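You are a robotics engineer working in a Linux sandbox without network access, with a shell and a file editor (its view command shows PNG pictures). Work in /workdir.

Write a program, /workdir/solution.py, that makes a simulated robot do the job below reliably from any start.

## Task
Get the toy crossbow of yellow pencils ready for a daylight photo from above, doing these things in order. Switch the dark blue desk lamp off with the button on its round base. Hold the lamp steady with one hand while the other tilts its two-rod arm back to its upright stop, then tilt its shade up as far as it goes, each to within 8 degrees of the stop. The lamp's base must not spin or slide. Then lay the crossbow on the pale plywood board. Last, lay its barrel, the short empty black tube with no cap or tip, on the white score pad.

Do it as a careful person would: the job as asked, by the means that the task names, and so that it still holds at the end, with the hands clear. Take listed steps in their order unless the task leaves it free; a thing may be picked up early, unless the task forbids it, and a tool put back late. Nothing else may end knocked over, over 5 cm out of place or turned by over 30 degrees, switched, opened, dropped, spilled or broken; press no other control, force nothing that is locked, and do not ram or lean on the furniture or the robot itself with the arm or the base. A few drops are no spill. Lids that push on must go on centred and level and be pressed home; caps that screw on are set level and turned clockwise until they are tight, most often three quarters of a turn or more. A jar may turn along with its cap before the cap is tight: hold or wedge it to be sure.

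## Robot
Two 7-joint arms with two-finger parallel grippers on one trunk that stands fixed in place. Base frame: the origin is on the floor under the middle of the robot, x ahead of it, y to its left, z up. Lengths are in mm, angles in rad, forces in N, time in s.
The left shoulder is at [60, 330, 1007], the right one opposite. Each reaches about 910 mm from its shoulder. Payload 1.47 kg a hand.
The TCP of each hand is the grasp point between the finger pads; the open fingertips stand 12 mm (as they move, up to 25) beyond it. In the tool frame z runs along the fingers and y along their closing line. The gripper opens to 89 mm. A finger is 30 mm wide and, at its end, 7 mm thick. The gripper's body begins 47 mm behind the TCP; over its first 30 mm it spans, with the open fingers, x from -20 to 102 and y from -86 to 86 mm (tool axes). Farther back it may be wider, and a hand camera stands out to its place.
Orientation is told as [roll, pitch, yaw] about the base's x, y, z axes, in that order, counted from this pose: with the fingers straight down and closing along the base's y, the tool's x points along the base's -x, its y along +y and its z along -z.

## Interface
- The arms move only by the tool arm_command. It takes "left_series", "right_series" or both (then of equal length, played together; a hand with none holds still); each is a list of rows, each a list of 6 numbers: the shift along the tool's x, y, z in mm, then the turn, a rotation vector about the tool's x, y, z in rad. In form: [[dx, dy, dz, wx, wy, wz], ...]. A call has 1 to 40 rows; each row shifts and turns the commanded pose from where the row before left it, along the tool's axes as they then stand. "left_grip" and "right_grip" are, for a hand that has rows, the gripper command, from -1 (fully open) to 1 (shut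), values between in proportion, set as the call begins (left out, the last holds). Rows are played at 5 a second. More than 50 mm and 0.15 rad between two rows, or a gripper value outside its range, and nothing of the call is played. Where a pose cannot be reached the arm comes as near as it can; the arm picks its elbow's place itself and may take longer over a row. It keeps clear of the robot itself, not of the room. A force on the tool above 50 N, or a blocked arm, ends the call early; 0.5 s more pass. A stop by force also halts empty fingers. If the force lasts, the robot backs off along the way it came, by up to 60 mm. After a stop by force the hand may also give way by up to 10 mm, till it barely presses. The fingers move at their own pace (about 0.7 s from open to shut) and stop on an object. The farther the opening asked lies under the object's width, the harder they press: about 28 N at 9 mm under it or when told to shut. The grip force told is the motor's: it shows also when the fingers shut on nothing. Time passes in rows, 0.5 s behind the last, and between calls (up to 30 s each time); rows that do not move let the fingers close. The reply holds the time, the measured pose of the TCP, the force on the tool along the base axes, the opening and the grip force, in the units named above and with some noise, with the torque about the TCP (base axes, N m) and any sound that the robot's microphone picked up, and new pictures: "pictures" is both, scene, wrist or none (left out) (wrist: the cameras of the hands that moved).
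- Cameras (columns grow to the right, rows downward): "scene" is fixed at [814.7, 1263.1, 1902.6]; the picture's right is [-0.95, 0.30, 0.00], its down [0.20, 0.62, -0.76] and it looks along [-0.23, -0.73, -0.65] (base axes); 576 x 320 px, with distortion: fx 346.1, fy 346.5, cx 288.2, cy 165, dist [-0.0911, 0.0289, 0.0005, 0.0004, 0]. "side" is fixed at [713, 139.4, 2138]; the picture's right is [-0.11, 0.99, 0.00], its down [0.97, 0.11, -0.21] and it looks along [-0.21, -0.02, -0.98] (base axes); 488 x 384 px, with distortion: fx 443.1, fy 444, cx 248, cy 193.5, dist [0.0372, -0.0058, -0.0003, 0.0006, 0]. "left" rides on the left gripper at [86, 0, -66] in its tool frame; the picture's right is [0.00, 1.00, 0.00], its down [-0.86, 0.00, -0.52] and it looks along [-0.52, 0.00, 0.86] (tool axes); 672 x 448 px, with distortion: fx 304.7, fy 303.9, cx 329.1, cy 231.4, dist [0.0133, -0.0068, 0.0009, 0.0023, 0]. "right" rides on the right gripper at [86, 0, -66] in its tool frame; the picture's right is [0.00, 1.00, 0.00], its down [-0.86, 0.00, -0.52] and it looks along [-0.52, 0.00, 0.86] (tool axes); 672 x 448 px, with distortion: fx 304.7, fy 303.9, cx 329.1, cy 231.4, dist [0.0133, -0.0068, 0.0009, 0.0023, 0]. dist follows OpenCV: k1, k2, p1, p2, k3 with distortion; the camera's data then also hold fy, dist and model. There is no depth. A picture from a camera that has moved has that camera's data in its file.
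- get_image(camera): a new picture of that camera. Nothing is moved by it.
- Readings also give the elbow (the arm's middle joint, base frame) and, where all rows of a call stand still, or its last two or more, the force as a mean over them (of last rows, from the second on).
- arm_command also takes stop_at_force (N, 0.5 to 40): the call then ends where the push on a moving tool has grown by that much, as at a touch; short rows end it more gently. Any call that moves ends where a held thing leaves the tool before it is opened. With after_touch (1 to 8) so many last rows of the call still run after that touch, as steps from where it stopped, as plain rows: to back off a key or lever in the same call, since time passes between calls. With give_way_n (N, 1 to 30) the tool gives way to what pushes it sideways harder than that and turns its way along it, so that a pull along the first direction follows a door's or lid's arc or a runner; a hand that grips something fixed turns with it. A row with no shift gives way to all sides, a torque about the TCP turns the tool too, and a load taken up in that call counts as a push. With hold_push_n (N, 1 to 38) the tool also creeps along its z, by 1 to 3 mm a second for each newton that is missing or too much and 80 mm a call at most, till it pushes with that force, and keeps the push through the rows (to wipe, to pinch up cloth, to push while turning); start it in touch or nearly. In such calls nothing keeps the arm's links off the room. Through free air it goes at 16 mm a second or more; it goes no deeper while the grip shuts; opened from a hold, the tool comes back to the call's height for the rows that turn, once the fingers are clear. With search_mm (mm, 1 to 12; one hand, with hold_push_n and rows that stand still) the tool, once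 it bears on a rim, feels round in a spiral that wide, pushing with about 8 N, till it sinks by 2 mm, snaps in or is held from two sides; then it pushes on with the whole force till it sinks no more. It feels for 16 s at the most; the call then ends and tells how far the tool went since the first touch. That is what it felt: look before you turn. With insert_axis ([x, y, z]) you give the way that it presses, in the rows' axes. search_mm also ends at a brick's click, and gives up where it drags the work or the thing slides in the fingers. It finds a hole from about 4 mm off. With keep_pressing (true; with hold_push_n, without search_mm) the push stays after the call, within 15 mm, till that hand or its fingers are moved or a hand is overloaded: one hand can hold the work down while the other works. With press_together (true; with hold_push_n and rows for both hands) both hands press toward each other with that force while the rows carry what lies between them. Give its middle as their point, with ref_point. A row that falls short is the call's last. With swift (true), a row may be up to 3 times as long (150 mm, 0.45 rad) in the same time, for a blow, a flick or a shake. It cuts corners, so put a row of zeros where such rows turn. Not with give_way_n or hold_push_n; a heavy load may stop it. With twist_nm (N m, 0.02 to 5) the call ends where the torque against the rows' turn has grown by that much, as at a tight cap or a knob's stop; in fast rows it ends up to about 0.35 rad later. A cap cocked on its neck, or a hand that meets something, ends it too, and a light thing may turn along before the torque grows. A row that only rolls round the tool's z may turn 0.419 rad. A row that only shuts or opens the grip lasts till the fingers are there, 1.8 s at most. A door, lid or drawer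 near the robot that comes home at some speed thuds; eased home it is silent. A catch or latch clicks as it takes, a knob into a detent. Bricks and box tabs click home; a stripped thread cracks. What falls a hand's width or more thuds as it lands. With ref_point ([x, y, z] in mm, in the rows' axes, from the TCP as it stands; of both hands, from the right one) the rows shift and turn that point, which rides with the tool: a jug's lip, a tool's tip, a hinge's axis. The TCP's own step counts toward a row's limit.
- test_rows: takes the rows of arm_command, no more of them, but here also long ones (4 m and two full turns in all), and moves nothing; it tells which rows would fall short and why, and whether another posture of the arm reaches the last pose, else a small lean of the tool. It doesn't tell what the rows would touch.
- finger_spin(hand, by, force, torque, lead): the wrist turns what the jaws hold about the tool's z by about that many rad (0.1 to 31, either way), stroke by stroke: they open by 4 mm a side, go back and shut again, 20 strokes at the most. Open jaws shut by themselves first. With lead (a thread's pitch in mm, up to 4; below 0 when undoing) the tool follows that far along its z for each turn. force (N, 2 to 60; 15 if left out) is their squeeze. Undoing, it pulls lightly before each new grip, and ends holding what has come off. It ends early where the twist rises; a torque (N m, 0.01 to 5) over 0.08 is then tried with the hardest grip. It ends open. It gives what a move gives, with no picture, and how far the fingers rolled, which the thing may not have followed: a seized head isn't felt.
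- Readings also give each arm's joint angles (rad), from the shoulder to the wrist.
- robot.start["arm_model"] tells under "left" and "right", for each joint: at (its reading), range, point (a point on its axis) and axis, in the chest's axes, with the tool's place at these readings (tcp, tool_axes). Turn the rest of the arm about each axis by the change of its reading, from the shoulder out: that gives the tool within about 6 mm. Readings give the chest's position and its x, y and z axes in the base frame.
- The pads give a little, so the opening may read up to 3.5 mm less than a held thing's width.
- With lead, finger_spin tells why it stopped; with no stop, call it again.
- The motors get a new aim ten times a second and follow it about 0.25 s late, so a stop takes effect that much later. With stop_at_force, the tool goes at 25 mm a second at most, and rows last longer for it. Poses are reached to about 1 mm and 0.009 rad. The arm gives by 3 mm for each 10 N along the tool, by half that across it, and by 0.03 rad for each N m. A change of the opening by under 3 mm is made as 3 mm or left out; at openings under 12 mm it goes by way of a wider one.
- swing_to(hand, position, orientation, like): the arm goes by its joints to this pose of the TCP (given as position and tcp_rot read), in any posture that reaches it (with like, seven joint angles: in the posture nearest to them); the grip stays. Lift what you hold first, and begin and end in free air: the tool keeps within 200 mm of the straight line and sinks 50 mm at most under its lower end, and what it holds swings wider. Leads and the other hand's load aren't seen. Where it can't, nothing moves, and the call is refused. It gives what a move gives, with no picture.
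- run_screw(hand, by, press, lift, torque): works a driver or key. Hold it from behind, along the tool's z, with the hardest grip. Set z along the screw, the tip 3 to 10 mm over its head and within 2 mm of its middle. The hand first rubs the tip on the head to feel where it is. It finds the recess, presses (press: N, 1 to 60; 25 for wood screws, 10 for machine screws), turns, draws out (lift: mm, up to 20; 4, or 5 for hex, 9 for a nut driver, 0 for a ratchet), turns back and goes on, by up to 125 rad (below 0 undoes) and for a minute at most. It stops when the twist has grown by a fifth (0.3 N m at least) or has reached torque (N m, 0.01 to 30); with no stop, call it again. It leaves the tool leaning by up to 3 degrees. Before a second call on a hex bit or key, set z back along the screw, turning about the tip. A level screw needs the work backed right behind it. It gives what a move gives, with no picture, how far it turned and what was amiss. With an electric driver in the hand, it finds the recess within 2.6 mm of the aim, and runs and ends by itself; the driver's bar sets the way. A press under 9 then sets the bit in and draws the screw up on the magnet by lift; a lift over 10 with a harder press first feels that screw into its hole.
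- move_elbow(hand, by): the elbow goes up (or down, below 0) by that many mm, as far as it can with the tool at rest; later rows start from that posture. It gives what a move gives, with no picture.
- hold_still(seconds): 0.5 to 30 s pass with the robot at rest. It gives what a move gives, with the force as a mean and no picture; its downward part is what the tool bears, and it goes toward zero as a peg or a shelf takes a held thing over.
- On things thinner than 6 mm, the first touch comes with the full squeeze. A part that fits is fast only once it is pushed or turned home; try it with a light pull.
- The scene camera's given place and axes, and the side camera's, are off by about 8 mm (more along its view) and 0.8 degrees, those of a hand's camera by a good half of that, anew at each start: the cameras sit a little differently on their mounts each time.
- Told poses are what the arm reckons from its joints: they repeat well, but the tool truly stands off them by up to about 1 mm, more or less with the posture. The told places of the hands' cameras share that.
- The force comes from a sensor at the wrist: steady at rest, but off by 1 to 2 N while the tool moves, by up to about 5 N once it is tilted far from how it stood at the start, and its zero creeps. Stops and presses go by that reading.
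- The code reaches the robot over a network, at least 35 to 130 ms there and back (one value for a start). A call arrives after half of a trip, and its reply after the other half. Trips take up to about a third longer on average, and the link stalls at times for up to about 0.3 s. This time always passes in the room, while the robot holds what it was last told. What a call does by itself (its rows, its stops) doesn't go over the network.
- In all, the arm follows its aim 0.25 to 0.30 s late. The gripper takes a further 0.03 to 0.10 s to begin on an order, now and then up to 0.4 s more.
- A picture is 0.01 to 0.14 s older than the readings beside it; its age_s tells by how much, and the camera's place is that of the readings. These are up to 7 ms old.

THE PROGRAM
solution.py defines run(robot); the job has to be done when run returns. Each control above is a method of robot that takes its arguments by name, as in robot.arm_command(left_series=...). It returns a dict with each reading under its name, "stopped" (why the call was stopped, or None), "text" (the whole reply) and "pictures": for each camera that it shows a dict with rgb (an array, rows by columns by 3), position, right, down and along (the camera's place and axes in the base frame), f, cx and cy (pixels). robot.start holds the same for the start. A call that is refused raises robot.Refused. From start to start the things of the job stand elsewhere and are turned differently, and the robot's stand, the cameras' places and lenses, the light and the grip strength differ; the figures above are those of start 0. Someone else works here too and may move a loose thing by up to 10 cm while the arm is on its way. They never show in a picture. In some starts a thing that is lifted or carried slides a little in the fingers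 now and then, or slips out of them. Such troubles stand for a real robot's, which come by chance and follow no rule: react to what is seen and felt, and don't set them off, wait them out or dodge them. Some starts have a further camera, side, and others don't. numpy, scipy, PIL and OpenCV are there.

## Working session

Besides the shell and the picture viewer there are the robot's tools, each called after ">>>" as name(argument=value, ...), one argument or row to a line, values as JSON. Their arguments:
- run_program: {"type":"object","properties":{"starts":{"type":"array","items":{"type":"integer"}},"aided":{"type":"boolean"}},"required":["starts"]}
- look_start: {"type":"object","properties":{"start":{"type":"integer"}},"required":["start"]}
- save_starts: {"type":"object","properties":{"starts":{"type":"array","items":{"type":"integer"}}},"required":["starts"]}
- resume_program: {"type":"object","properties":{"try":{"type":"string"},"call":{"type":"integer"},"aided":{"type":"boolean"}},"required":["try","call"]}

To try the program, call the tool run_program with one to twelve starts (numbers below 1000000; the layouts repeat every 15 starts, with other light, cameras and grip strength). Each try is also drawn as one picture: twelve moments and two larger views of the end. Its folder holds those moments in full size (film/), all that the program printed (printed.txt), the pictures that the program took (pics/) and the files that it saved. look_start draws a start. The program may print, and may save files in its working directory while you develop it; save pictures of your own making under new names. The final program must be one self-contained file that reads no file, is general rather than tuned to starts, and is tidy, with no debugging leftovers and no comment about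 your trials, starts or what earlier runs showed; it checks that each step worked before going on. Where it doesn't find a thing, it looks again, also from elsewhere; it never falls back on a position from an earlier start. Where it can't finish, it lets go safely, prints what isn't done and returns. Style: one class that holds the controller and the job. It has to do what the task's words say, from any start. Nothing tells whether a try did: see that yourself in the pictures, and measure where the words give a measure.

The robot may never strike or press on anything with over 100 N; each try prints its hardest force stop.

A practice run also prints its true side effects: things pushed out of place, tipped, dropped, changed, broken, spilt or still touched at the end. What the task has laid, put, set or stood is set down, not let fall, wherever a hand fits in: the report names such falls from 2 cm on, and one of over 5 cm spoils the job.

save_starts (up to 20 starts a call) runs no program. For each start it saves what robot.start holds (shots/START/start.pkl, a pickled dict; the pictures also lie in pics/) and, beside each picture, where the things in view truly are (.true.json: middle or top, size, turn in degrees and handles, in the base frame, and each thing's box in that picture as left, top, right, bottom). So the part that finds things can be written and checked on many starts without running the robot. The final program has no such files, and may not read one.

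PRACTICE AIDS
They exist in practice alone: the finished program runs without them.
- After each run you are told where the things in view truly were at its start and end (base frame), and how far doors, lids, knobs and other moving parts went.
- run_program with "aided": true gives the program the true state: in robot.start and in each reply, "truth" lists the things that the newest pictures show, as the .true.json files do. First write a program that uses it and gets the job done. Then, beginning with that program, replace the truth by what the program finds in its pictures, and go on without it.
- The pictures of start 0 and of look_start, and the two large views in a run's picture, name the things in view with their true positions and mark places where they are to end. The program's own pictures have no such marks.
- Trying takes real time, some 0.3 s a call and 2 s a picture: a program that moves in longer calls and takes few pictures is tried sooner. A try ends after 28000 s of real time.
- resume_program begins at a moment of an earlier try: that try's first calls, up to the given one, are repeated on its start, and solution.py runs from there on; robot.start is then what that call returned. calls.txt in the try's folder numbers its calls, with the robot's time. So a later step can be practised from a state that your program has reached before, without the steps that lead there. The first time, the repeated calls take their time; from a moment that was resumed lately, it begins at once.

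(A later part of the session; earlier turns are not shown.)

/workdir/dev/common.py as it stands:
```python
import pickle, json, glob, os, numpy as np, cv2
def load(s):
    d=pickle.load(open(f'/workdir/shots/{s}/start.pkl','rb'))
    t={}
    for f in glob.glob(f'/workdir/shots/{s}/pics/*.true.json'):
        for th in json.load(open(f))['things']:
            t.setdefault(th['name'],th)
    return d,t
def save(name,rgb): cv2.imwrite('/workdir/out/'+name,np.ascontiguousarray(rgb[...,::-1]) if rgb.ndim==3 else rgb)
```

```bash
cd /workdir && cat src/20_sight.py src/25_calib.py src/30_lampsight.py src/35_survey.py
```

```text
    # ------------------------------------------------------------------ pictures

    def read_view(self, camera, picture):
        """A picture with its camera's data, the pixels that the robot leaves free, and its tones."""
        view = SimpleNamespace(
            camera=camera, rgb=np.array(picture["rgb"], np.uint8), position=np.array(picture["position"], float),
            axes=Rotation.from_matrix(np.column_stack([picture[key] for key in ("right", "down", "along")])).as_matrix(),
            lens=np.array([[picture["f"], 0, picture["cx"]], [0, picture.get("fy", picture["f"]), picture["cy"]], [0, 0, 1]]),
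            dist=np.array(picture.get("dist", np.zeros(5)), float), trust=1.0 if camera in HANDS else 0.5)
        view.free = ~self.robot_shadow(view)
        view.tones = self.tones(view)
        return view

    def look(self, camera):
        if camera not in HANDS:
            return self.read_view(camera, self.robot.get_image(camera=camera)["pictures"][camera])
        self.glide(camera, [], rest=1, pictures="wrist")
        return self.read_view(camera, self.state["pictures"][camera])

    def view_pose(self, target, azimuth, elevation, distance, upper):
        """Tool pose that shows the target above the fingers, with the direction upper toward the picture's top."""
        toward = -np.cos(elevation) * self.heading(azimuth) - np.sin(elevation) * UP
        tool = self.axes(toward, upper) @ self.turn([0, 23 * DEG, 0])
        return target - distance * toward - tool @ CAMERA_PLACE, tool

    def look_from(self, hand, poses, costs):
        """A list with the view from the best of these poses, empty if the hand gets to none."""
        plan = self.choose(hand, [[pose] for pose in poses], FULL_OPENING, costs=costs, gap=35.0, seeds=4)
        if self.opening(hand) < FULL_OPENING - 5:
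            self.set_opening(hand, FULL_OPENING)
        return [self.look(hand)] if plan is not None and self.swing(hand, plan.posture) else []

    def look_down(self, hand, spot, distance, uppers=range(0, 360, 45)):
        """Looks at a spot of the desk from as steeply above as can be."""
        target, poses, costs = np.array([*spot[:2], self.desk]), [], []
        back = self.shoulder(hand) - target
        for (elevation, swerve), upper in product([(90, 0), *product((75, 60, 45), (-60, 0, 60))], uppers):
            poses.append(self.view_pose(target, np.arctan2(back[1], back[0]) + swerve * DEG, elevation * DEG, distance,
                                        self.heading(upper * DEG)))
            costs.append((90 - elevation) / 25)
        return self.look_from(hand, poses, costs)

    def eye(self, view):
        """Place and axes of a view's camera, corrected for how it sits on its mount."""
        mount = self.mount.get(view.camera, np.zeros(6))
        return view.position + view.axes @ mount[:3], view.axes @ self.turn(mount[3:])

    def project(self, view, points):
        """Pixels of points; those behind the camera or far to its side land outside the picture."""
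        origin, axes = self.eye(view)
        x, y, depth = np.moveaxis((points - origin) @ axes, -1, 0)
        depth = np.maximum(depth, np.hypot(x, y) / 1.9 + 1e-6)
        x, y = x / depth, y / depth
        k1, k2, p1, p2, k3 = view.dist
        r2 = x * x + y * y
        gain = 1 + r2 * (k1 + r2 * (k2 + r2 * k3))
        bent = np.stack([x * gain + 2 * p1 * x * y + p2 * (r2 + 2 * x * x),
                         y * gain + 2 * p2 * x * y + p1 * (r2 + 2 * y * y)], -1)
        return bent * np.diag(view.lens)[:2] + view.lens[:2, 2]

    @staticmethod
    def rays(view, pixels):
        flat = cv2.undistortPoints(np.array(pixels, float).reshape(-1, 1, 2), view.lens, view.dist).reshape(-1, 2)
        return np.column_stack([flat, np.ones(len(flat))])

    def land(self, view, rays, height):
        """Where a view's rays meet the level plane that lies so high above the desk."""
        origin, axes = self.eye(view)
        ways = rays @ axes.T
        return origin + ways * ((self.desk + height - origin[2]) / np.minimum(ways[:, 2], -0.02))[:, None]

    @staticmethod
    def on_desk(points):
        return np.all((points[:, :2] > WORK_AREA[0] + 60) & (points[:, :2] < WORK_AREA[1]), 1)

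    def shadow(self, view, bodies):
        """Pixels covered by convex bodies, each given by points on it."""
        covered = np.zeros(view.rgb.shape[:2], np.uint8)
        origin, axes = self.eye(view)
        for points in bodies:
            points = points[(points - origin) @ axes[:, 2] > 5]
            if len(points) > 2:
                cv2.fillConvexPoly(covered, cv2.convexHull(np.round(self.project(view, points)).astype(np.int32)), 1)
        return covered > 0

    def robot_shadow(self, view):
        corners = self.unit([corner for corner in product((-1, 0, 1), repeat=3) if any(corner)])
        bodies = [ball[:3] + corners * ball[3] for ball in MAST_BALLS]
        for hand in HANDS:
            centres, radii = self.balls(hand, self.joints(hand)[None], self.opening(hand))
            shown = 10 if hand == view.camera else len(radii)
            bodies += [centre + corners * (radius + 8) for centre, radius in zip(centres[0], radii[:shown])]
        if view.camera in HANDS:
            place, tool = self.pose(view.camera)
            half, tip = self.opening(view.camera) / 2, self.tip_length(self.opening(view.camera))
            for side, piece in product((-1, 1), FINGER_PIECES):
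                bodies.append(place + np.array([(x * wide, side * (half + y), tip + z)
                                                for wide, y, z in piece for x in (-1, 1)]) @ tool.T)
        return self.shadow(view, bodies)

    def tones(self, view):
        """Lightness, blueness and redness of each pixel against the desk, as logarithms of ratios."""
        level = np.log(cv2.GaussianBlur(view.rgb.astype(np.float32), (0, 0), 0.6) + 12)
        red, green, blue = np.moveaxis(level, -1, 0)
        tones = np.dstack([(red + 2 * green + blue) / 4, blue - (red + green) / 2, red - green])
        rows, columns = (index * 8 for index in np.nonzero(view.free[::8, ::8]))
        on_desk = self.on_desk(self.land(view, self.rays(view, np.column_stack([columns, rows])), 0))
        samples = tones[rows, columns][on_desk if on_desk.sum() > 100 else slice(None)]
        plain = samples[np.abs(samples[:, 1]) < 0.25]
        return tones - np.median(plain if len(plain) > 50 else samples, 0)

    def sample(self, view, image, points, free=None):
        """An image's values at the places of points (rows by columns by 3), and which of them are seen."""
        pixels = self.project(view, points).astype(np.float32)
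        seen = cv2.remap((view.free if free is None else free).astype(np.uint8), pixels, None, cv2.INTER_NEAREST) > 0
        return cv2.remap(image, pixels, None, cv2.INTER_LINEAR, borderMode=cv2.BORDER_REPLICATE), seen

    def grid(self, low, high, cell, height):
        """Points of a level map; x grows with its rows and y with its columns."""
        x, y = np.meshgrid(np.arange(low[0], high[0], cell), np.arange(low[1], high[1], cell), indexing="ij")
        return np.dstack([x, y, np.full(x.shape, self.desk + height)])

    # ------------------------------------------------------------------ calibration

    def calibrate(self, views):
        """Finds how the hand cameras sit on their mounts, and the desk's height, from the desk's grain."""
        sift, features = cv2.SIFT_create(2500, contrastThreshold=0.008), []
        for view in views:
            points, marks = sift.detectAndCompute(cv2.cvtColor(view.rgb, cv2.COLOR_RGB2GRAY), view.free.astype(np.uint8))
            if len(points) > 10:
                rays = self.rays(view, [point.pt for point in points])
                features.append((view, rays, marks, self.land(view, rays, 0)[:, :2]))
        pairs = []
        for (one, one_rays, one_marks, one_spots), (two, two_rays, two_marks, two_spots) in combinations(features, 2):
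            near = (cdist(one_spots, two_spots) < 35) & self.on_desk(one_spots)[:, None]
            matches = cv2.BFMatcher().knnMatch(one_marks, two_marks, 2, mask=near.astype(np.uint8))
            good = np.array([(match[0].queryIdx, match[0].trainIdx) for match in matches
                             if len(match) == 2 and match[0].distance < min(0.7 * match[1].distance, 250)])
            if len(good):
                reach = sum(np.linalg.norm(self.land(view, rays, 0) - view.position, axis=1)
                            for view, rays in ((one, one_rays[good[:, 0]]), (two, two_rays[good[:, 1]])))
                pairs.append((one, one_rays[good[:, 0]], two, two_rays[good[:, 1]], 900 / reach[:, None]))
        spread = np.array([5, 5, 5, 0.01, 0.01, 0.01] * 2 + [10])

        def misses(values):
            scaled = values * spread
            self.mount, self.desk = dict(zip(HANDS, scaled[:12].reshape(2, 6))), DESK_HEIGHT + scaled[12]
            return np.concatenate([values] + [((self.land(one, one_rays, 0) - self.land(two, two_rays, 0))[:, :2] * weight).ravel()
                                              for one, one_rays, two, two_rays, weight in pairs])

        values = np.zeros(13)
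        for slack in (5, 2, 0.7):
            values = least_squares(misses, values, loss="cauchy", f_scale=slack).x
        return np.abs(misses(values)[13:])

    # ------------------------------------------------------------------ lamp: finding

    @staticmethod
    def blueness(view):
        return np.clip((view.tones[..., 1] - 0.14) / 0.2, 0, 1) * (view.tones[..., 0] < 0.35).astype(np.float32)

    def find_lamp(self, views, slacks=(16, 8)):
        """The lamp's place and shape, or None: first its base as a blue disc, then its arm and shade."""
        grid = self.grid(*WORK_AREA, 8, BASE_RIM)
        blue, seen = np.array([self.sample(view, self.blueness(view), grid) for view in views]).swapaxes(0, 1)
        blue = (blue * seen).sum(0) / np.maximum(seen.sum(0), 1)
        radius = np.hypot(*np.mgrid[-24:25, -24:25]) * 8
        disc, ring = radius < BASE_RADIUS - 10, (radius > BASE_RADIUS + 10) & (radius < BASE_RADIUS + 50)
        score = cv2.filter2D(blue, -1, disc / disc.sum() - ring / ring.sum(), borderType=cv2.BORDER_CONSTANT)
        if score.max() < 0.5:
            return None
        x, y, _ = grid[np.unravel_index(score.argmax(), score.shape)]
        return self.fit_lamp(self.likely_shapes(x, y, np.arange(-180, 180, 3) * DEG, views), views, slacks)

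    def likely_shapes(self, x, y, yaws, views):
        """Of all turns and tilts of a lamp at this place, those whose shade and neck lie best on blue."""
        shapes = np.array(list(product(yaws, np.arange(-12, 56, 4) * DEG, np.arange(4, 90, 7) * DEG)))
        yaw, lean, bend = shapes.T[..., None]
        along = np.r_[45, SHADE_REACH + np.array([-32, 0, 32, 0, 0, 0, 0, 70])]
        side = np.array([0, 0, 0, 0, -32, 32, -70, 70, 0])
        ahead = ARM_PIVOT[0] + ARM_LENGTH * np.sin(lean) + along * np.sin(lean + bend)
        height = ARM_PIVOT[2] + ARM_LENGTH * np.cos(lean) + along * np.cos(lean + bend)
        points = np.dstack([x + ahead * np.cos(yaw) - side * np.sin(yaw),
                            y + ahead * np.sin(yaw) + side * np.cos(yaw), self.desk + height])
        foot = np.array([(x, y, self.desk + BASE_RIM) + self.heading(angle) * (BASE_RADIUS + 10) for angle in range(44)])
        score = 0
        for view in views:
            blur = 7 * view.lens[0, 0] / np.linalg.norm(view.position - (x, y, self.desk + 350))
            blue = cv2.GaussianBlur(self.blueness(view), (0, 0), blur)
            blue, seen = self.sample(view, blue, points, view.free & ~self.shadow(view, [foot]))
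            score = score + view.trust * np.where(seen, blue, 0.3) @ np.r_[[1] * 6, [-0.7] * 3]
        return [SimpleNamespace(x=x, y=y, yaw=yaw, lean=lean, bend=bend) for yaw, lean, bend in shapes[np.argsort(-score)[:60]]]

    def lamp_outline(self, lamp, eye):
        """Points on the outlines of the lamp's parts as seen from a place, their outward normals and the parts' depth."""
        base, _, head = self.lamp_frames(lamp)
        parts = []
        post, _, *rods, _, neck = self.lamp_rods(lamp)
        for (a, b, radius), side in product((post, *rods, neck), (-1, 1)):
            middles = np.linspace(a, b, int(np.linalg.norm(b - a) / 12))[1:-1]
            normals = side * self.unit(np.cross(b - a, middles - eye))
            parts.append((middles + normals * radius, normals, np.full(len(middles), radius)))
        face = head[0] + head[1] @ (SHADE_FACE, 0, SHADE_REACH)
        for middle, axes, rings, count, blue_side in ((base[0], np.eye(3), BASE_RINGS, 90, 1),
                                                      (base[0] + base[1] @ BUTTON, np.eye(3), BUTTON_RINGS, 40, -1),
                                                      (face, head[1][:, ::-1] * (1, 1, -1), SHADE_RINGS, 48, 1)):
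            angles = np.linspace(0, 2 * np.pi, count, endpoint=False)
            outward = np.column_stack([np.cos(angles), np.sin(angles)]) @ axes[:, :2].T
            points = middle + rings[:, :1, None] * outward + rings[:, 1:, None] * axes[:, 2]
            normals = self.unit(np.cross(np.cross(axes[:, 2], outward), points[0] - eye))
            normals *= np.sign(np.sum(normals * outward, 1, keepdims=True))
            outmost = np.sum(points * normals, 2).argmax(0)
            parts.append((points[outmost, np.arange(count)], blue_side * normals, np.full(count, 15.0)))
        return [np.concatenate(column) for column in zip(*parts)]

    def fit_lamp(self, guesses, views, slacks):
        """Moves the best guesses' outlines onto the edges between blue and the rest; match is the share that fits."""
        names, scales = ("x", "y", "yaw", "lean", "bend"), np.array([1, 1, 1 / 200, 1 / 250, 1 / 115])
        blues = [self.blueness(view) for view in views]

        def shaped(values):
            return SimpleNamespace(**dict(zip(names, values * scales)))

        def contrasts(values, slack):
            found = []
            for view, blue in zip(views, blues):
                points, normals, depths = self.lamp_outline(shaped(values), self.eye(view)[0])
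                steps = np.outer([0.25, 0.7, 1.3], np.full(len(points), slack))
                shades, seen = self.sample(view, blue, points + np.vstack([-np.minimum(steps, depths), steps])[..., None] * normals)
                found.append(view.trust * (shades[:3] - shades[3:]).mean(0)[seen.all(0)])
            return np.concatenate(found)

        def misfit(values, slack):
            return -contrasts(values, slack).sum()

        trials = [np.array([getattr(guess, name) for name in names]) / scales for guess in guesses]
        for slack, kept in zip(slacks, (4, 2, 1)):
            trials = [minimize(misfit, trial, slack, "Nelder-Mead",
                               options=dict(initial_simplex=trial + slack * np.eye(6, 5), xatol=slack / 15, fatol=1)).x
                      for trial in sorted(trials, key=lambda trial: misfit(trial, slack))[:kept]]
        best = min(trials, key=lambda trial: misfit(trial, slacks[-1]))
        return self.reshaped(shaped(best), match=np.mean(np.r_[contrasts(best, max(slacks[-1], 4)), 0] > 0.3))

    def look_at_lamp(self, hand):
        """Looks at the whole lamp, as squarely as can be to the plane that it tilts in."""
        target = np.array([self.lamp.x, self.lamp.y, self.desk + 260]) + 20 * self.heading(self.lamp.yaw)
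        poses, costs = [], []
        for around, elevation, distance, flip in product(range(0, 100, 15), (15, 30, 45), (500, 600), (1, -1)):
            azimuth = np.pi + around * DEG * (-1 if hand == "left" else 1)
            poses.append(self.view_pose(target, azimuth, elevation * DEG, distance, flip * UP))
            costs.append(1.5 * abs(np.cos(azimuth - self.lamp.yaw)) + abs(elevation - 30) / 60 + distance / 500)
        return self.look_from(hand, poses, costs)

    def beside_lamp(self, hand):
        return np.array([self.lamp.x - 230, self.lamp.y + (200 if hand == "left" else -200)])

    def by_nearness(self, y):
        return sorted(HANDS, key=lambda hand: abs(self.shoulder(hand)[1] - y))

    def survey(self):
        """Finds the lamp roughly from where the hands are, then looks round with both and measures it."""
        views = [self.read_view(camera, picture) for camera, picture in self.state["pictures"].items()]
        for swing in (0, 0.4, -0.8):
            for hand in HANDS if swing else ():
                place, tool = self.aim[hand]
                self.glide(hand, [(place + UP * max(self.desk + 630 - place[2], 0), self.turn([swing, 0, 0]) @ tool)])
                views.append(self.look(hand))
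            self.lamp = self.lamp or self.find_lamp(views)
            if self.lamp:
                break
        else:
            raise Unfinished("the lamp was not found")
        self.lamp_doubt = 45.0
        views = [view for view in views if view.camera in HANDS]
        for hand in self.by_nearness(self.lamp.y):
            views += self.look_at_lamp(hand)
            views += self.look_down(hand, self.beside_lamp(hand), 420, (135, 180, 225, -45, 0, 45))
            views += self.look_down(hand, self.beside_lamp(hand), 250, (90, 270))
            self.park(hand)
        self.calibrate(views)
        self.measure_lamp(views)

    def measure_lamp(self, views):
        """Takes the lamp's place and shape from these views; where they don't show it well, looks again."""
        for _ in range(3):
            lamp = views and self.find_lamp(views, (16, 6, 2.5))
            if lamp and lamp.match > 0.5:
                self.lamp, self.lamp_doubt = lamp, 0.0
                return
            self.lamp, self.lamp_doubt, views = lamp or self.lamp, 45.0, []
            for hand in HANDS:
                views += self.look_at_lamp(hand) + self.look_down(hand, self.beside_lamp(hand), 450)
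                self.park(hand)
        raise Unfinished("the lamp could not be measured")
```

```bash
cd /workdir && cat src/40_lamp.py src/45_lampdo.py dev/harness.py dev/off.py dev/ex6.py
```

```text
    # ------------------------------------------------------------------ lamp: plans

    @staticmethod
    def reshaped(lamp, **changes):
        return SimpleNamespace(**{**vars(lamp), **changes})

    def leading_edge(self, tool, toward, opening=0.0):
        """Middle of the fingertips' edge that leads in a direction, from the TCP."""
        lead = np.round(toward @ tool, 2)
        return tool @ (15 * np.sign(lead[0]), (opening / 2 + 7) * np.sign(lead[1]), self.tip_length(opening))

    def plan_press(self, hand, spot):
        """Plans to come straight down on a spot of the base with shut fingers, leaning no more than needed."""
        origin, axes = self.lamp_frames(self.lamp)[0]
        ways, costs = [], []
        for lean, swerve, roll in product((0, 12, 24, 36, 48), (-40, -20, 0, 20, 40), (0, 90, -90, 180)):
            outward = origin + axes @ spot - self.shoulder(hand)
            toward = self.heading(np.arctan2(outward[1], outward[0]) + swerve * DEG)
            tool = self.axes(np.sin(lean * DEG) * toward - np.cos(lean * DEG) * UP, toward) @ self.turn(UP * roll * DEG)
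            place = origin + axes @ spot - self.leading_edge(tool, -UP)
            ways.append([(place + UP * 40 - tool[:, 2] * 45, tool), (place + UP * 10, tool), (place, tool)])
            costs.append(lean / 60 + abs(swerve) / 200)
        return self.choose(hand, ways, 0.0, costs=costs, seeds=6)

    def rod_pose(self, side, aslant, slope, height, flip, lean):
        """Tool pose that has one rod between the fingers, from its outer side."""
        origin, axes = self.lamp_frames(self.reshaped(self.lamp, lean=lean))[1]
        inward = -np.array([np.cos(aslant * DEG), side * np.sin(aslant * DEG), 0])
        tool = axes @ self.axes(np.cos(slope * DEG) * inward + np.sin(slope * DEG) * UP, flip * UP)
        return origin + axes @ (0, side * ROD_OFFSET, height) - 10 * tool[:, 2], tool

    def plan_arm(self, hand):
        """Plans to take one rod and carry it round the lower hinge."""
        leans = np.linspace(self.lamp.lean, ARM_STOP - 4 * DEG, 4)[[0, 0, 1, 2, 3, 3]]
        grips = list(product((-1, 1), (40, 55, 70, 85), (-30, -15, 0, 15, 30), (150, 185), (-1, 1)))
        ways = [[(place - away * tool[:, 2], tool) for away, (place, tool)
                 in zip((70, 0, 0, 0, 0, 70), map(partial(self.rod_pose, *grip), leans))] for grip in grips]
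        costs = [abs(slope) / 80 + abs(aslant - 70) / 120 - height / 120 for _, aslant, slope, height, _ in grips]
        plan = self.choose(hand, ways, 40.0, lamps=[self.reshaped(self.lamp, lean=lean) for lean in leans], costs=costs, seeds=8)
        if plan:
            plan.pose_at = partial(self.rod_pose, *grips[plan.index])
        return plan

    def shade_pose(self, first, last, swerve, roll, bend, away=0.0):
        """Tool pose with the shut fingertips on the outer part of the shade's flat face."""
        origin, axes = self.lamp_frames(self.reshaped(self.lamp, bend=bend))[2]
        attack = np.interp(bend, (SHADE_STOP, SHADE_STOP + 50 * DEG), (last, first)) * DEG
        along = self.turn([swerve * DEG, 0, 0]) @ (-np.sin(attack), 0, -np.cos(attack))
        tool = axes @ self.axes(along, np.array([1.0, 0, 0])) @ self.turn(UP * roll * DEG)
        return origin + axes @ (SHADE_FACE + away, 0, SHADE_REACH + 34) - self.leading_edge(tool, -axes[:, 0]), tool

    def plan_shade(self, hand):
        """Plans to push the shade round the upper hinge."""
        bends = np.linspace(self.lamp.bend, SHADE_STOP - 6 * DEG, 4)[[0, 0, 1, 2, 3, 3]]
        pushes = list(product((35, 50, 65), (45, 60, 75), (-30, -15, 0, 15, 30), (0, 90, -90)))
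        ways = [[self.shade_pose(*push, bend, away) for bend, away in zip(bends, (45, 0, 0, 0, 0, 60))] for push in pushes]
        costs = [abs(swerve) / 100 + abs(roll) / 400 + abs(first - last) / 200 for first, last, swerve, roll in pushes]
        plan = self.choose(hand, ways, 0.0, lamps=[self.reshaped(self.lamp, bend=bend) for bend in bends],
                           costs=costs, gap=6.0, seeds=8)
        if plan:
            plan.pose_at = partial(self.shade_pose, *pushes[plan.index])
        return plan

    # ------------------------------------------------------------------ lamp: switching off

    def lamp_in_place(self, view):
        """Whether a close view shows the base where it was measured: blue within its edge, and not beyond."""
        grid = self.grid(np.array([self.lamp.x, self.lamp.y]) - 170, np.array([self.lamp.x, self.lamp.y]) + 170, 2, BASE_RIM)
        blue, seen = self.sample(view, self.blueness(view), grid, view.free & ~self.shadow(view, self.lamp_bodies()[1:]))
        radius = np.hypot(grid[..., 0] - self.lamp.x, grid[..., 1] - self.lamp.y) - BASE_RADIUS
        inside, outside = blue[seen & (radius > -16) & (radius < -4)], blue[seen & (radius > 9) & (radius < 25)]
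        return len(inside) > 50 and np.mean(inside > 0.1) > 0.7 and np.sum(outside > 0.5) <= 0.15 * len(outside)

    def lamp_bodies(self):
        """Points round the lamp's base, shade, post, hinges, rods and neck, each a little too large."""
        base, _, head = self.lamp_frames(self.lamp)
        ring = np.array([self.heading(angle) for angle in np.arange(36) * 10 * DEG])
        shade = head[0] + head[1] @ (0, 0, SHADE_REACH) + ring[:, ::-1] @ head[1].T * (SHADE_RADIUS + 5)
        corners = np.array(list(product((-1, 1), repeat=3)))
        return ([base[0] + np.vstack([ring * (BASE_RADIUS + 5), ring * BASE_RADIUS + UP * BASE_TOP]),
                 np.vstack([shade + SHADE_FACE * head[1][:, 0], shade - 18 * head[1][:, 0]])]
                + [np.vstack([a + corners * (radius + 3), b + corners * (radius + 3)]) for a, b, radius in self.lamp_rods(self.lamp)])

    def reach_base(self, hand, spot):
        """Brings the fingertips just over a spot of the lamp's base, having seen it there. Returns the plan, or None."""
        for _ in range(3):
            plan = self.plan_press(hand, spot)
            self.set_opening(hand, 0.0)
            if not self.go_to(plan):
                return None
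            if self.lamp_in_place(self.look(hand)) and not self.glide(hand, plan.way[1:2], step=10):
                return plan
            self.glide(hand, plan.way[:1])
            self.measure_lamp([])
        return None

    def press_button(self, hand):
        """Presses ever harder until the button clicks or sinks no further."""
        plan = self.reach_base(hand, BUTTON)
        if plan is None:
            return False
        rest = self.force(hand)
        for force in (3, 4, 7, 10, 14):
            met = self.touch(hand, -UP * 20, force)
            if "click" in self.state["text"] or not met or np.linalg.norm(self.force(hand) - rest) > 35:
                break
        self.glide(hand, plan.way[1::-1], step=10)
        return True

    def glow(self, view):
        """How much lighter and warmer the desk is under the shade than round about."""
        head = self.lamp_frames(self.lamp)[2]
        face = head[0] + head[1] @ (SHADE_FACE, 0, SHADE_REACH)
        spot = face + head[1][:, 0] * (face[2] - self.desk) / max(-head[1][2, 0], 0.3)
        grid = self.grid(spot - 300, spot + 300, 5, 0)
        tones, seen = self.sample(view, view.tones, grid, view.free & ~self.shadow(view, self.lamp_bodies()))
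        radius = np.linalg.norm(grid - spot, axis=2)
        return np.where(seen, tones @ (1, -1, 1), np.nan), radius < 60, (radius > 180) & (radius < 300)

    def dimming(self, before, after):
        """How much of the glow has gone between two views from the same place."""
        (first, pool, around), (second, _, _) = self.glow(before), self.glow(after)
        change = first - second
        return np.nanmedian(np.r_[change[pool], 0]) - np.nanmedian(np.r_[change[around], 0])

    def switch_off(self):
        plans = [self.plan_press(hand, BUTTON) for hand in HANDS]
        for hand in [plan.hand for plan in sorted(filter(None, plans), key=lambda plan: plan.cost)]:
            views = self.look_down(hand, self.beside_lamp(hand), 420)
            posture = self.joints(hand)
            while 0 < len(views) < 4 and self.press_button(hand) and self.swing(hand, posture):
                self.set_opening(hand, FULL_OPENING)
                views.append(self.look(hand))
                if self.dimming(*views[-2:]) > 0.08:
                    self.park(hand)
                    return
            self.park(hand)
        raise Unfinished("the lamp was not seen to go off")

    # ------------------------------------------------------------------ lamp: tilting

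    def hold_lamp(self, hand, push):
        """Presses down the front of the base, which would lift as the lamp is pushed back.

        The arm gives under the load and would drag the base along, so the aim follows any sideways force.
        """
        plan = self.reach_base(hand, HOLD_SPOT)
        if plan is None:
            return False
        rest = self.force(hand)
        if not self.touch(hand, -UP * 18):
            self.glide(hand, plan.way[:1])
            return False
        self.hold = SimpleNamespace(hand=hand, eased=np.zeros(3))
        for share in (0.4, 0.7, 1.0, 1.0):
            ease = (self.force(hand) - rest) * (0.45, 0.45, 0)
            self.hold.eased += ease
            if self.shift(hand, ease, step=2, rest=8, hold_push_n=push * share, keep_pressing=True,
                          insert_axis=(-UP @ self.aim[hand][1]).tolist()):
                return False
        self.hold.place = self.pose(hand)[0]
        return self.force(hand)[2] - rest[2] > 0.7 * push

    def release_lamp(self):
        if self.hold:
            hand, eased, self.hold = self.hold.hand, self.hold.eased, None
            self.shift(hand, UP * HOLD_FORCE - eased, step=8)
            self.shift(hand, UP * 50, step=20, rest=1)
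            self.aim[hand] = self.pose(hand)

    def base_gives(self):
        """Whether the holding hand feels the base rise or slide."""
        moved = self.pose(self.hold.hand)[0] - self.hold.place
        return moved[2] > 0.9 or np.linalg.norm(moved[:2]) > 1.8

    def tilt(self, plan, hinge, stop, fine):
        """Moves a hinge of the lamp along a plan, and feels for the stop in fine steps over the last degrees."""
        hand, part = plan.hand, ("lean", "bend").index(hinge) + 1
        start = max(getattr(self.lamp, hinge) - 1.5 * DEG, stop + 3 * DEG)
        coarse = np.linspace(start, stop + 3 * DEG, int((start - stop) / (6 * DEG)) + 1)
        pushes = []
        for angle in np.r_[coarse, np.arange(stop + 3 * DEG - fine, stop - 4 * fine, -fine)]:
            if self.glide(hand, [plan.pose_at(angle)], step=5, rest=2, stop_at_force=20):
                break
            setattr(self.lamp, hinge, max(angle, stop))
            pushes.append(self.force(hand) @ self.lamp_frames(self.lamp)[part][1][:, 0])
            if self.base_gives() or (len(pushes) > len(coarse) + 1 and pushes[-1] > np.median(pushes[-5:-1]) + 2.0):
                break
        self.glide(hand, [plan.pose_at(getattr(self.lamp, hinge) + fine / 2)], step=5)

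    def tilt_arm(self, hand):
        plan = self.plan_arm(hand)
        self.set_opening(hand, 40.0)
        if not self.go_to(plan):
            return False
        gripped = not self.glide(hand, plan.way[1:2], step=8, stop_at_force=6)
        if gripped:
            self.set_opening(hand, 0.0)
            gripped = 5 < self.opening(hand) < 14
        if gripped:
            self.tilt(plan, "lean", ARM_STOP, 0.7 * DEG)
        self.set_opening(hand, 40.0)
        self.shift(hand, -70 * self.aim[hand][1][:, 2], step=15)
        return gripped and self.lamp.lean < ARM_STOP + 4 * DEG

    def tilt_shade(self, hand):
        plan = self.plan_shade(hand)
        self.set_opening(hand, 0.0)
        if not self.go_to(plan):
            return
        self.glide(hand, [plan.pose_at(self.lamp.bend, 8.0)], step=10, stop_at_force=6)
        if self.touch(hand, -20 * self.lamp_frames(self.lamp)[2][1][:, 0]):
            self.tilt(plan, "bend", SHADE_STOP, 1.5 * DEG)
        self.shift(hand, 60 * self.lamp_frames(self.lamp)[2][1][:, 0], step=15)

    def tilt_lamp(self):
        """One hand holds the base while the other tilts the arm and then the shade; pictures tell the outcome."""
        first = self.reshaped(self.lamp)
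        for attempt in range(4):
            tilter, holder = self.by_nearness(self.lamp.y)[::-1 if attempt == 2 else 1]
            held = self.hold_lamp(holder, HOLD_FORCE - 2 * attempt)
            if held and (self.lamp.lean < ARM_STOP + 4 * DEG or self.tilt_arm(tilter)):
                self.tilt_shade(tilter)
            self.release_lamp()
            views = []
            for hand in (tilter, holder):
                views += self.look_at_lamp(hand)
                self.park(hand)
            self.measure_lamp(views)
            if self.lamp.lean < ARM_STOP + 4 * DEG and self.lamp.bend < SHADE_STOP + 5 * DEG:
                break
        else:
            raise Unfinished("the lamp's arm and shade are not both at their stops")
        slid = np.hypot(self.lamp.x - first.x, self.lamp.y - first.y)
        if slid > 10 or np.cos(self.lamp.yaw - first.yaw) < np.cos(5 * DEG):
            print(f"The lamp's base does not stand as it did: it is {slid:.0f} mm from its first place, or turned.")

import pickle, time, re
np.set_printoptions(precision=2,suppress=True,linewidth=170)
re_plain=re.compile(r'^(clock|(left|right)_(position|tcp_rot|contact_force|wrist_torque|gripper_width|grip_force|joint angles|elbow)|chest \w+):|.*joints allow a turn|.*mean force|.*picture|.*still pressing|stops so far')
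class Dev(CrossbowPhoto):
    verbose=True; count=0; T={}; phase='start'; keep=True
    def note(self,*a): print(f"[{self.state.get('clock',0):.0f}]",*a)
    def call(self,hand,control,/,**a):
        r=super().call(hand,control,**a); l=self.state; h=hand
        extra=[x.replace('the force on the tool changed by as much as was asked','FORCE').split('; the comm')[0] for x in l['text'].split('\n') if not re_plain.match(x)]
        if self.verbose or extra:
            print(f"    {control[:3]} {h[0]} t={l['clock']:.0f} p={l[h+'_position']} F={l[h+'_contact_force']} w={l[h+'_gripper_width']}", (f"hold={np.round(self.pose(self.hold.hand)[0]-self.hold.place,1)} {self.force(self.hold.hand)}" if self.hold and hasattr(self.hold,'place') else ''), {k:v for k,v in a.items() if k in('stop_at_force','hold_push_n')} or '', extra or '', ('dq=%.2f'%np.abs(np.array(a['like'])-self.joints(h)).max()) if 'like' in a else '')
        return r
    def read_view(self,camera,picture):
        v=super().read_view(camera,picture); self.T={**self.T,**{t['name']:t for t in self.state.get('truth') or []}}
        v.number=self.count; self.count+=1
        if self.keep:
            pickle.dump(dict(camera=camera,picture=picture,state={k:x for k,x in self.state.items() if k not in('pictures','truth')},truth=self.T,phase=self.phase,mount=self.mount,desk=self.desk,lamp=self.lamp and vars(self.lamp)),open(f'v{v.number:03d}.pkl','wb'))
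        return v
    def true_lamp(self,T):
        return SimpleNamespace(x=T['desk lamp']['centre'][0],y=T['desk lamp']['centre'][1],yaw=(T['desk lamp']['yaw']-90)*DEG,lean=(T['lamp arm']['now']+18.1)*DEG,bend=SHADE_STOP+(T['lamp head']['now']+50)*DEG)
    def lamp_text(self,l):
        if l is None: return 'None'
        s='%.1f %.1f yaw %.1f lean %.1f bend %.1f match %.2f'%(l.x,l.y,l.yaw/DEG%360,l.lean/DEG,l.bend/DEG,l.match)
        try: t=self.true_lamp(self.T); s+=' | err %.1f %.1f yaw %.1f lean %.1f bend %.1f'%(l.x-t.x,l.y-t.y,((l.yaw-t.yaw)/DEG+180)%360-180,(l.lean-t.lean)/DEG,(l.bend-t.bend)/DEG)
        except KeyError: pass
        return s
    def find_lamp(self,views,*a):
        l=super().find_lamp(views,*a); self.note('find_lamp',[getattr(v,'number',None) for v in views],self.lamp_text(l)); return l
    def calibrate(self,views):
        r=super().calibrate(views); self.note('calib n',len(r)//2,'med %.2f'%np.median(r),'desk %.1f'%self.desk,*[np.r_[m[:3],m[3:]/DEG] for m in self.mount.values()]); return r
    def choose(self,hand,*a,**k):
        t0=time.process_time(); p=super().choose(hand,*a,**k)
        if self.verbose or p is None: self.note('  choose',sys._getframe(1).f_code.co_name,hand,p and ('#%d cost %.2f gap %.0f ag %.2f'%(p.index,p.cost,p.gap,p.agility),p.posture),'%.1fs'%(time.process_time()-t0))
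        return p
    def route(self,hand,goal):
        t0=time.process_time(); r=super().route(hand,goal)
        if r is None or len(r)>1: self.note('  route',hand,r and len(r),'%.1fs'%(time.process_time()-t0))
        return r
import sys
def traced(name):
    def f(self,*a,**k):
        r=getattr(CrossbowPhoto,name)(self,*a,**k); self.note(name,*[x for x in a if isinstance(x,str)],'->',r if isinstance(r,(bool,np.bool_,float,str)) else ''); return r
    setattr(Dev,name,f)
for n in('dimming','lamp_in_place','press_button','hold_lamp','tilt_arm','tilt_shade','release_lamp','switch_off','tilt_lamp'): traced(n)
import sys; sys.path.insert(0,'/workdir/dev')
from common import *
import time
exec(''.join(open(f).read() for f in sorted(glob.glob('/workdir/src/[0-8]*.py'))+['/workdir/dev/harness.py']))
class Fake:
    def __init__(s,d): s.start=d
def ctl(s):
    d,t=load(s); return Dev(Fake(d)),d,t
def tile(ims,n):
    h=max(i.shape[0] for i in ims); w=max(i.shape[1] for i in ims)
    ims=[np.pad(i if i.ndim==3 else np.dstack([i]*3),((0,h-i.shape[0]),(0,w-i.shape[1]),(0,0))) for i in ims]
    while len(ims)%n: ims.append(np.zeros_like(ims[0]))
    return np.vstack([np.hstack(ims[i:i+n]) for i in range(0,len(ims),n)]).astype(np.uint8)
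def outline(rgb,mask,col=(255,0,0)):
    o=rgb.copy(); e=mask^ndimage.binary_erosion(mask,border_value=1); o[e]=col; return o
def g8(a,lo,hi): return (np.clip((np.nan_to_num(a)-lo)/(hi-lo),0,1)*255).astype(np.uint8)
def pk(c,run,n):
    r=pickle.load(open(f'/workdir/runs/{run}/v_{n}.pkl','rb')); cam,p=list(r['pictures'].items())[0]
    if 'state' in r: c.state={**c.robot.start,**r['state']}
    v=c.read_view(cam,p); v.truth={t['name']:t for t in r.get('truth',[])}; return v
def draw_lamp(c,v,l,col=(255,0,0),im=None):
    im=v.rgb.copy() if im is None else im
    for p in c.project(v,c.lamp_outline(l,c.eye(v)[0])[0]):
        x,y=np.round(p).astype(int)
        if 0<=x<im.shape[1] and 0<=y<im.shape[0]: im[y,x]=col
    return im
Dev.keep=False
def rv(run,n,c=None):
    r=pickle.load(open(f'{run}/v{n:03d}.pkl','rb'))
    if c is None:
        r0=pickle.load(open(f'{run}/v000.pkl','rb')); c=Dev(Fake(r0['state']))
    c.state=r['state']; c.mount=r['mount']; c.desk=r['desk']; c.lamp=r['lamp'] and SimpleNamespace(**r['lamp']); c.T=r['truth']
    v=c.read_view(r['camera'],r['picture']); v.truth=r['truth']; v.phase=r['phase']; v.number=n
    return c,v
def nviews(run): return len(glob.glob(run+'/v[0-9]*.pkl'))

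def run(robot):
    c=Dev(robot)
    try: c.survey(); c.phase='off'; c.switch_off(); c.phase='tilt'; c.tilt_lamp()
    except Unfinished as e: print('UNFINISHED',e)
    print('\n'*5+'.'*1500)
```

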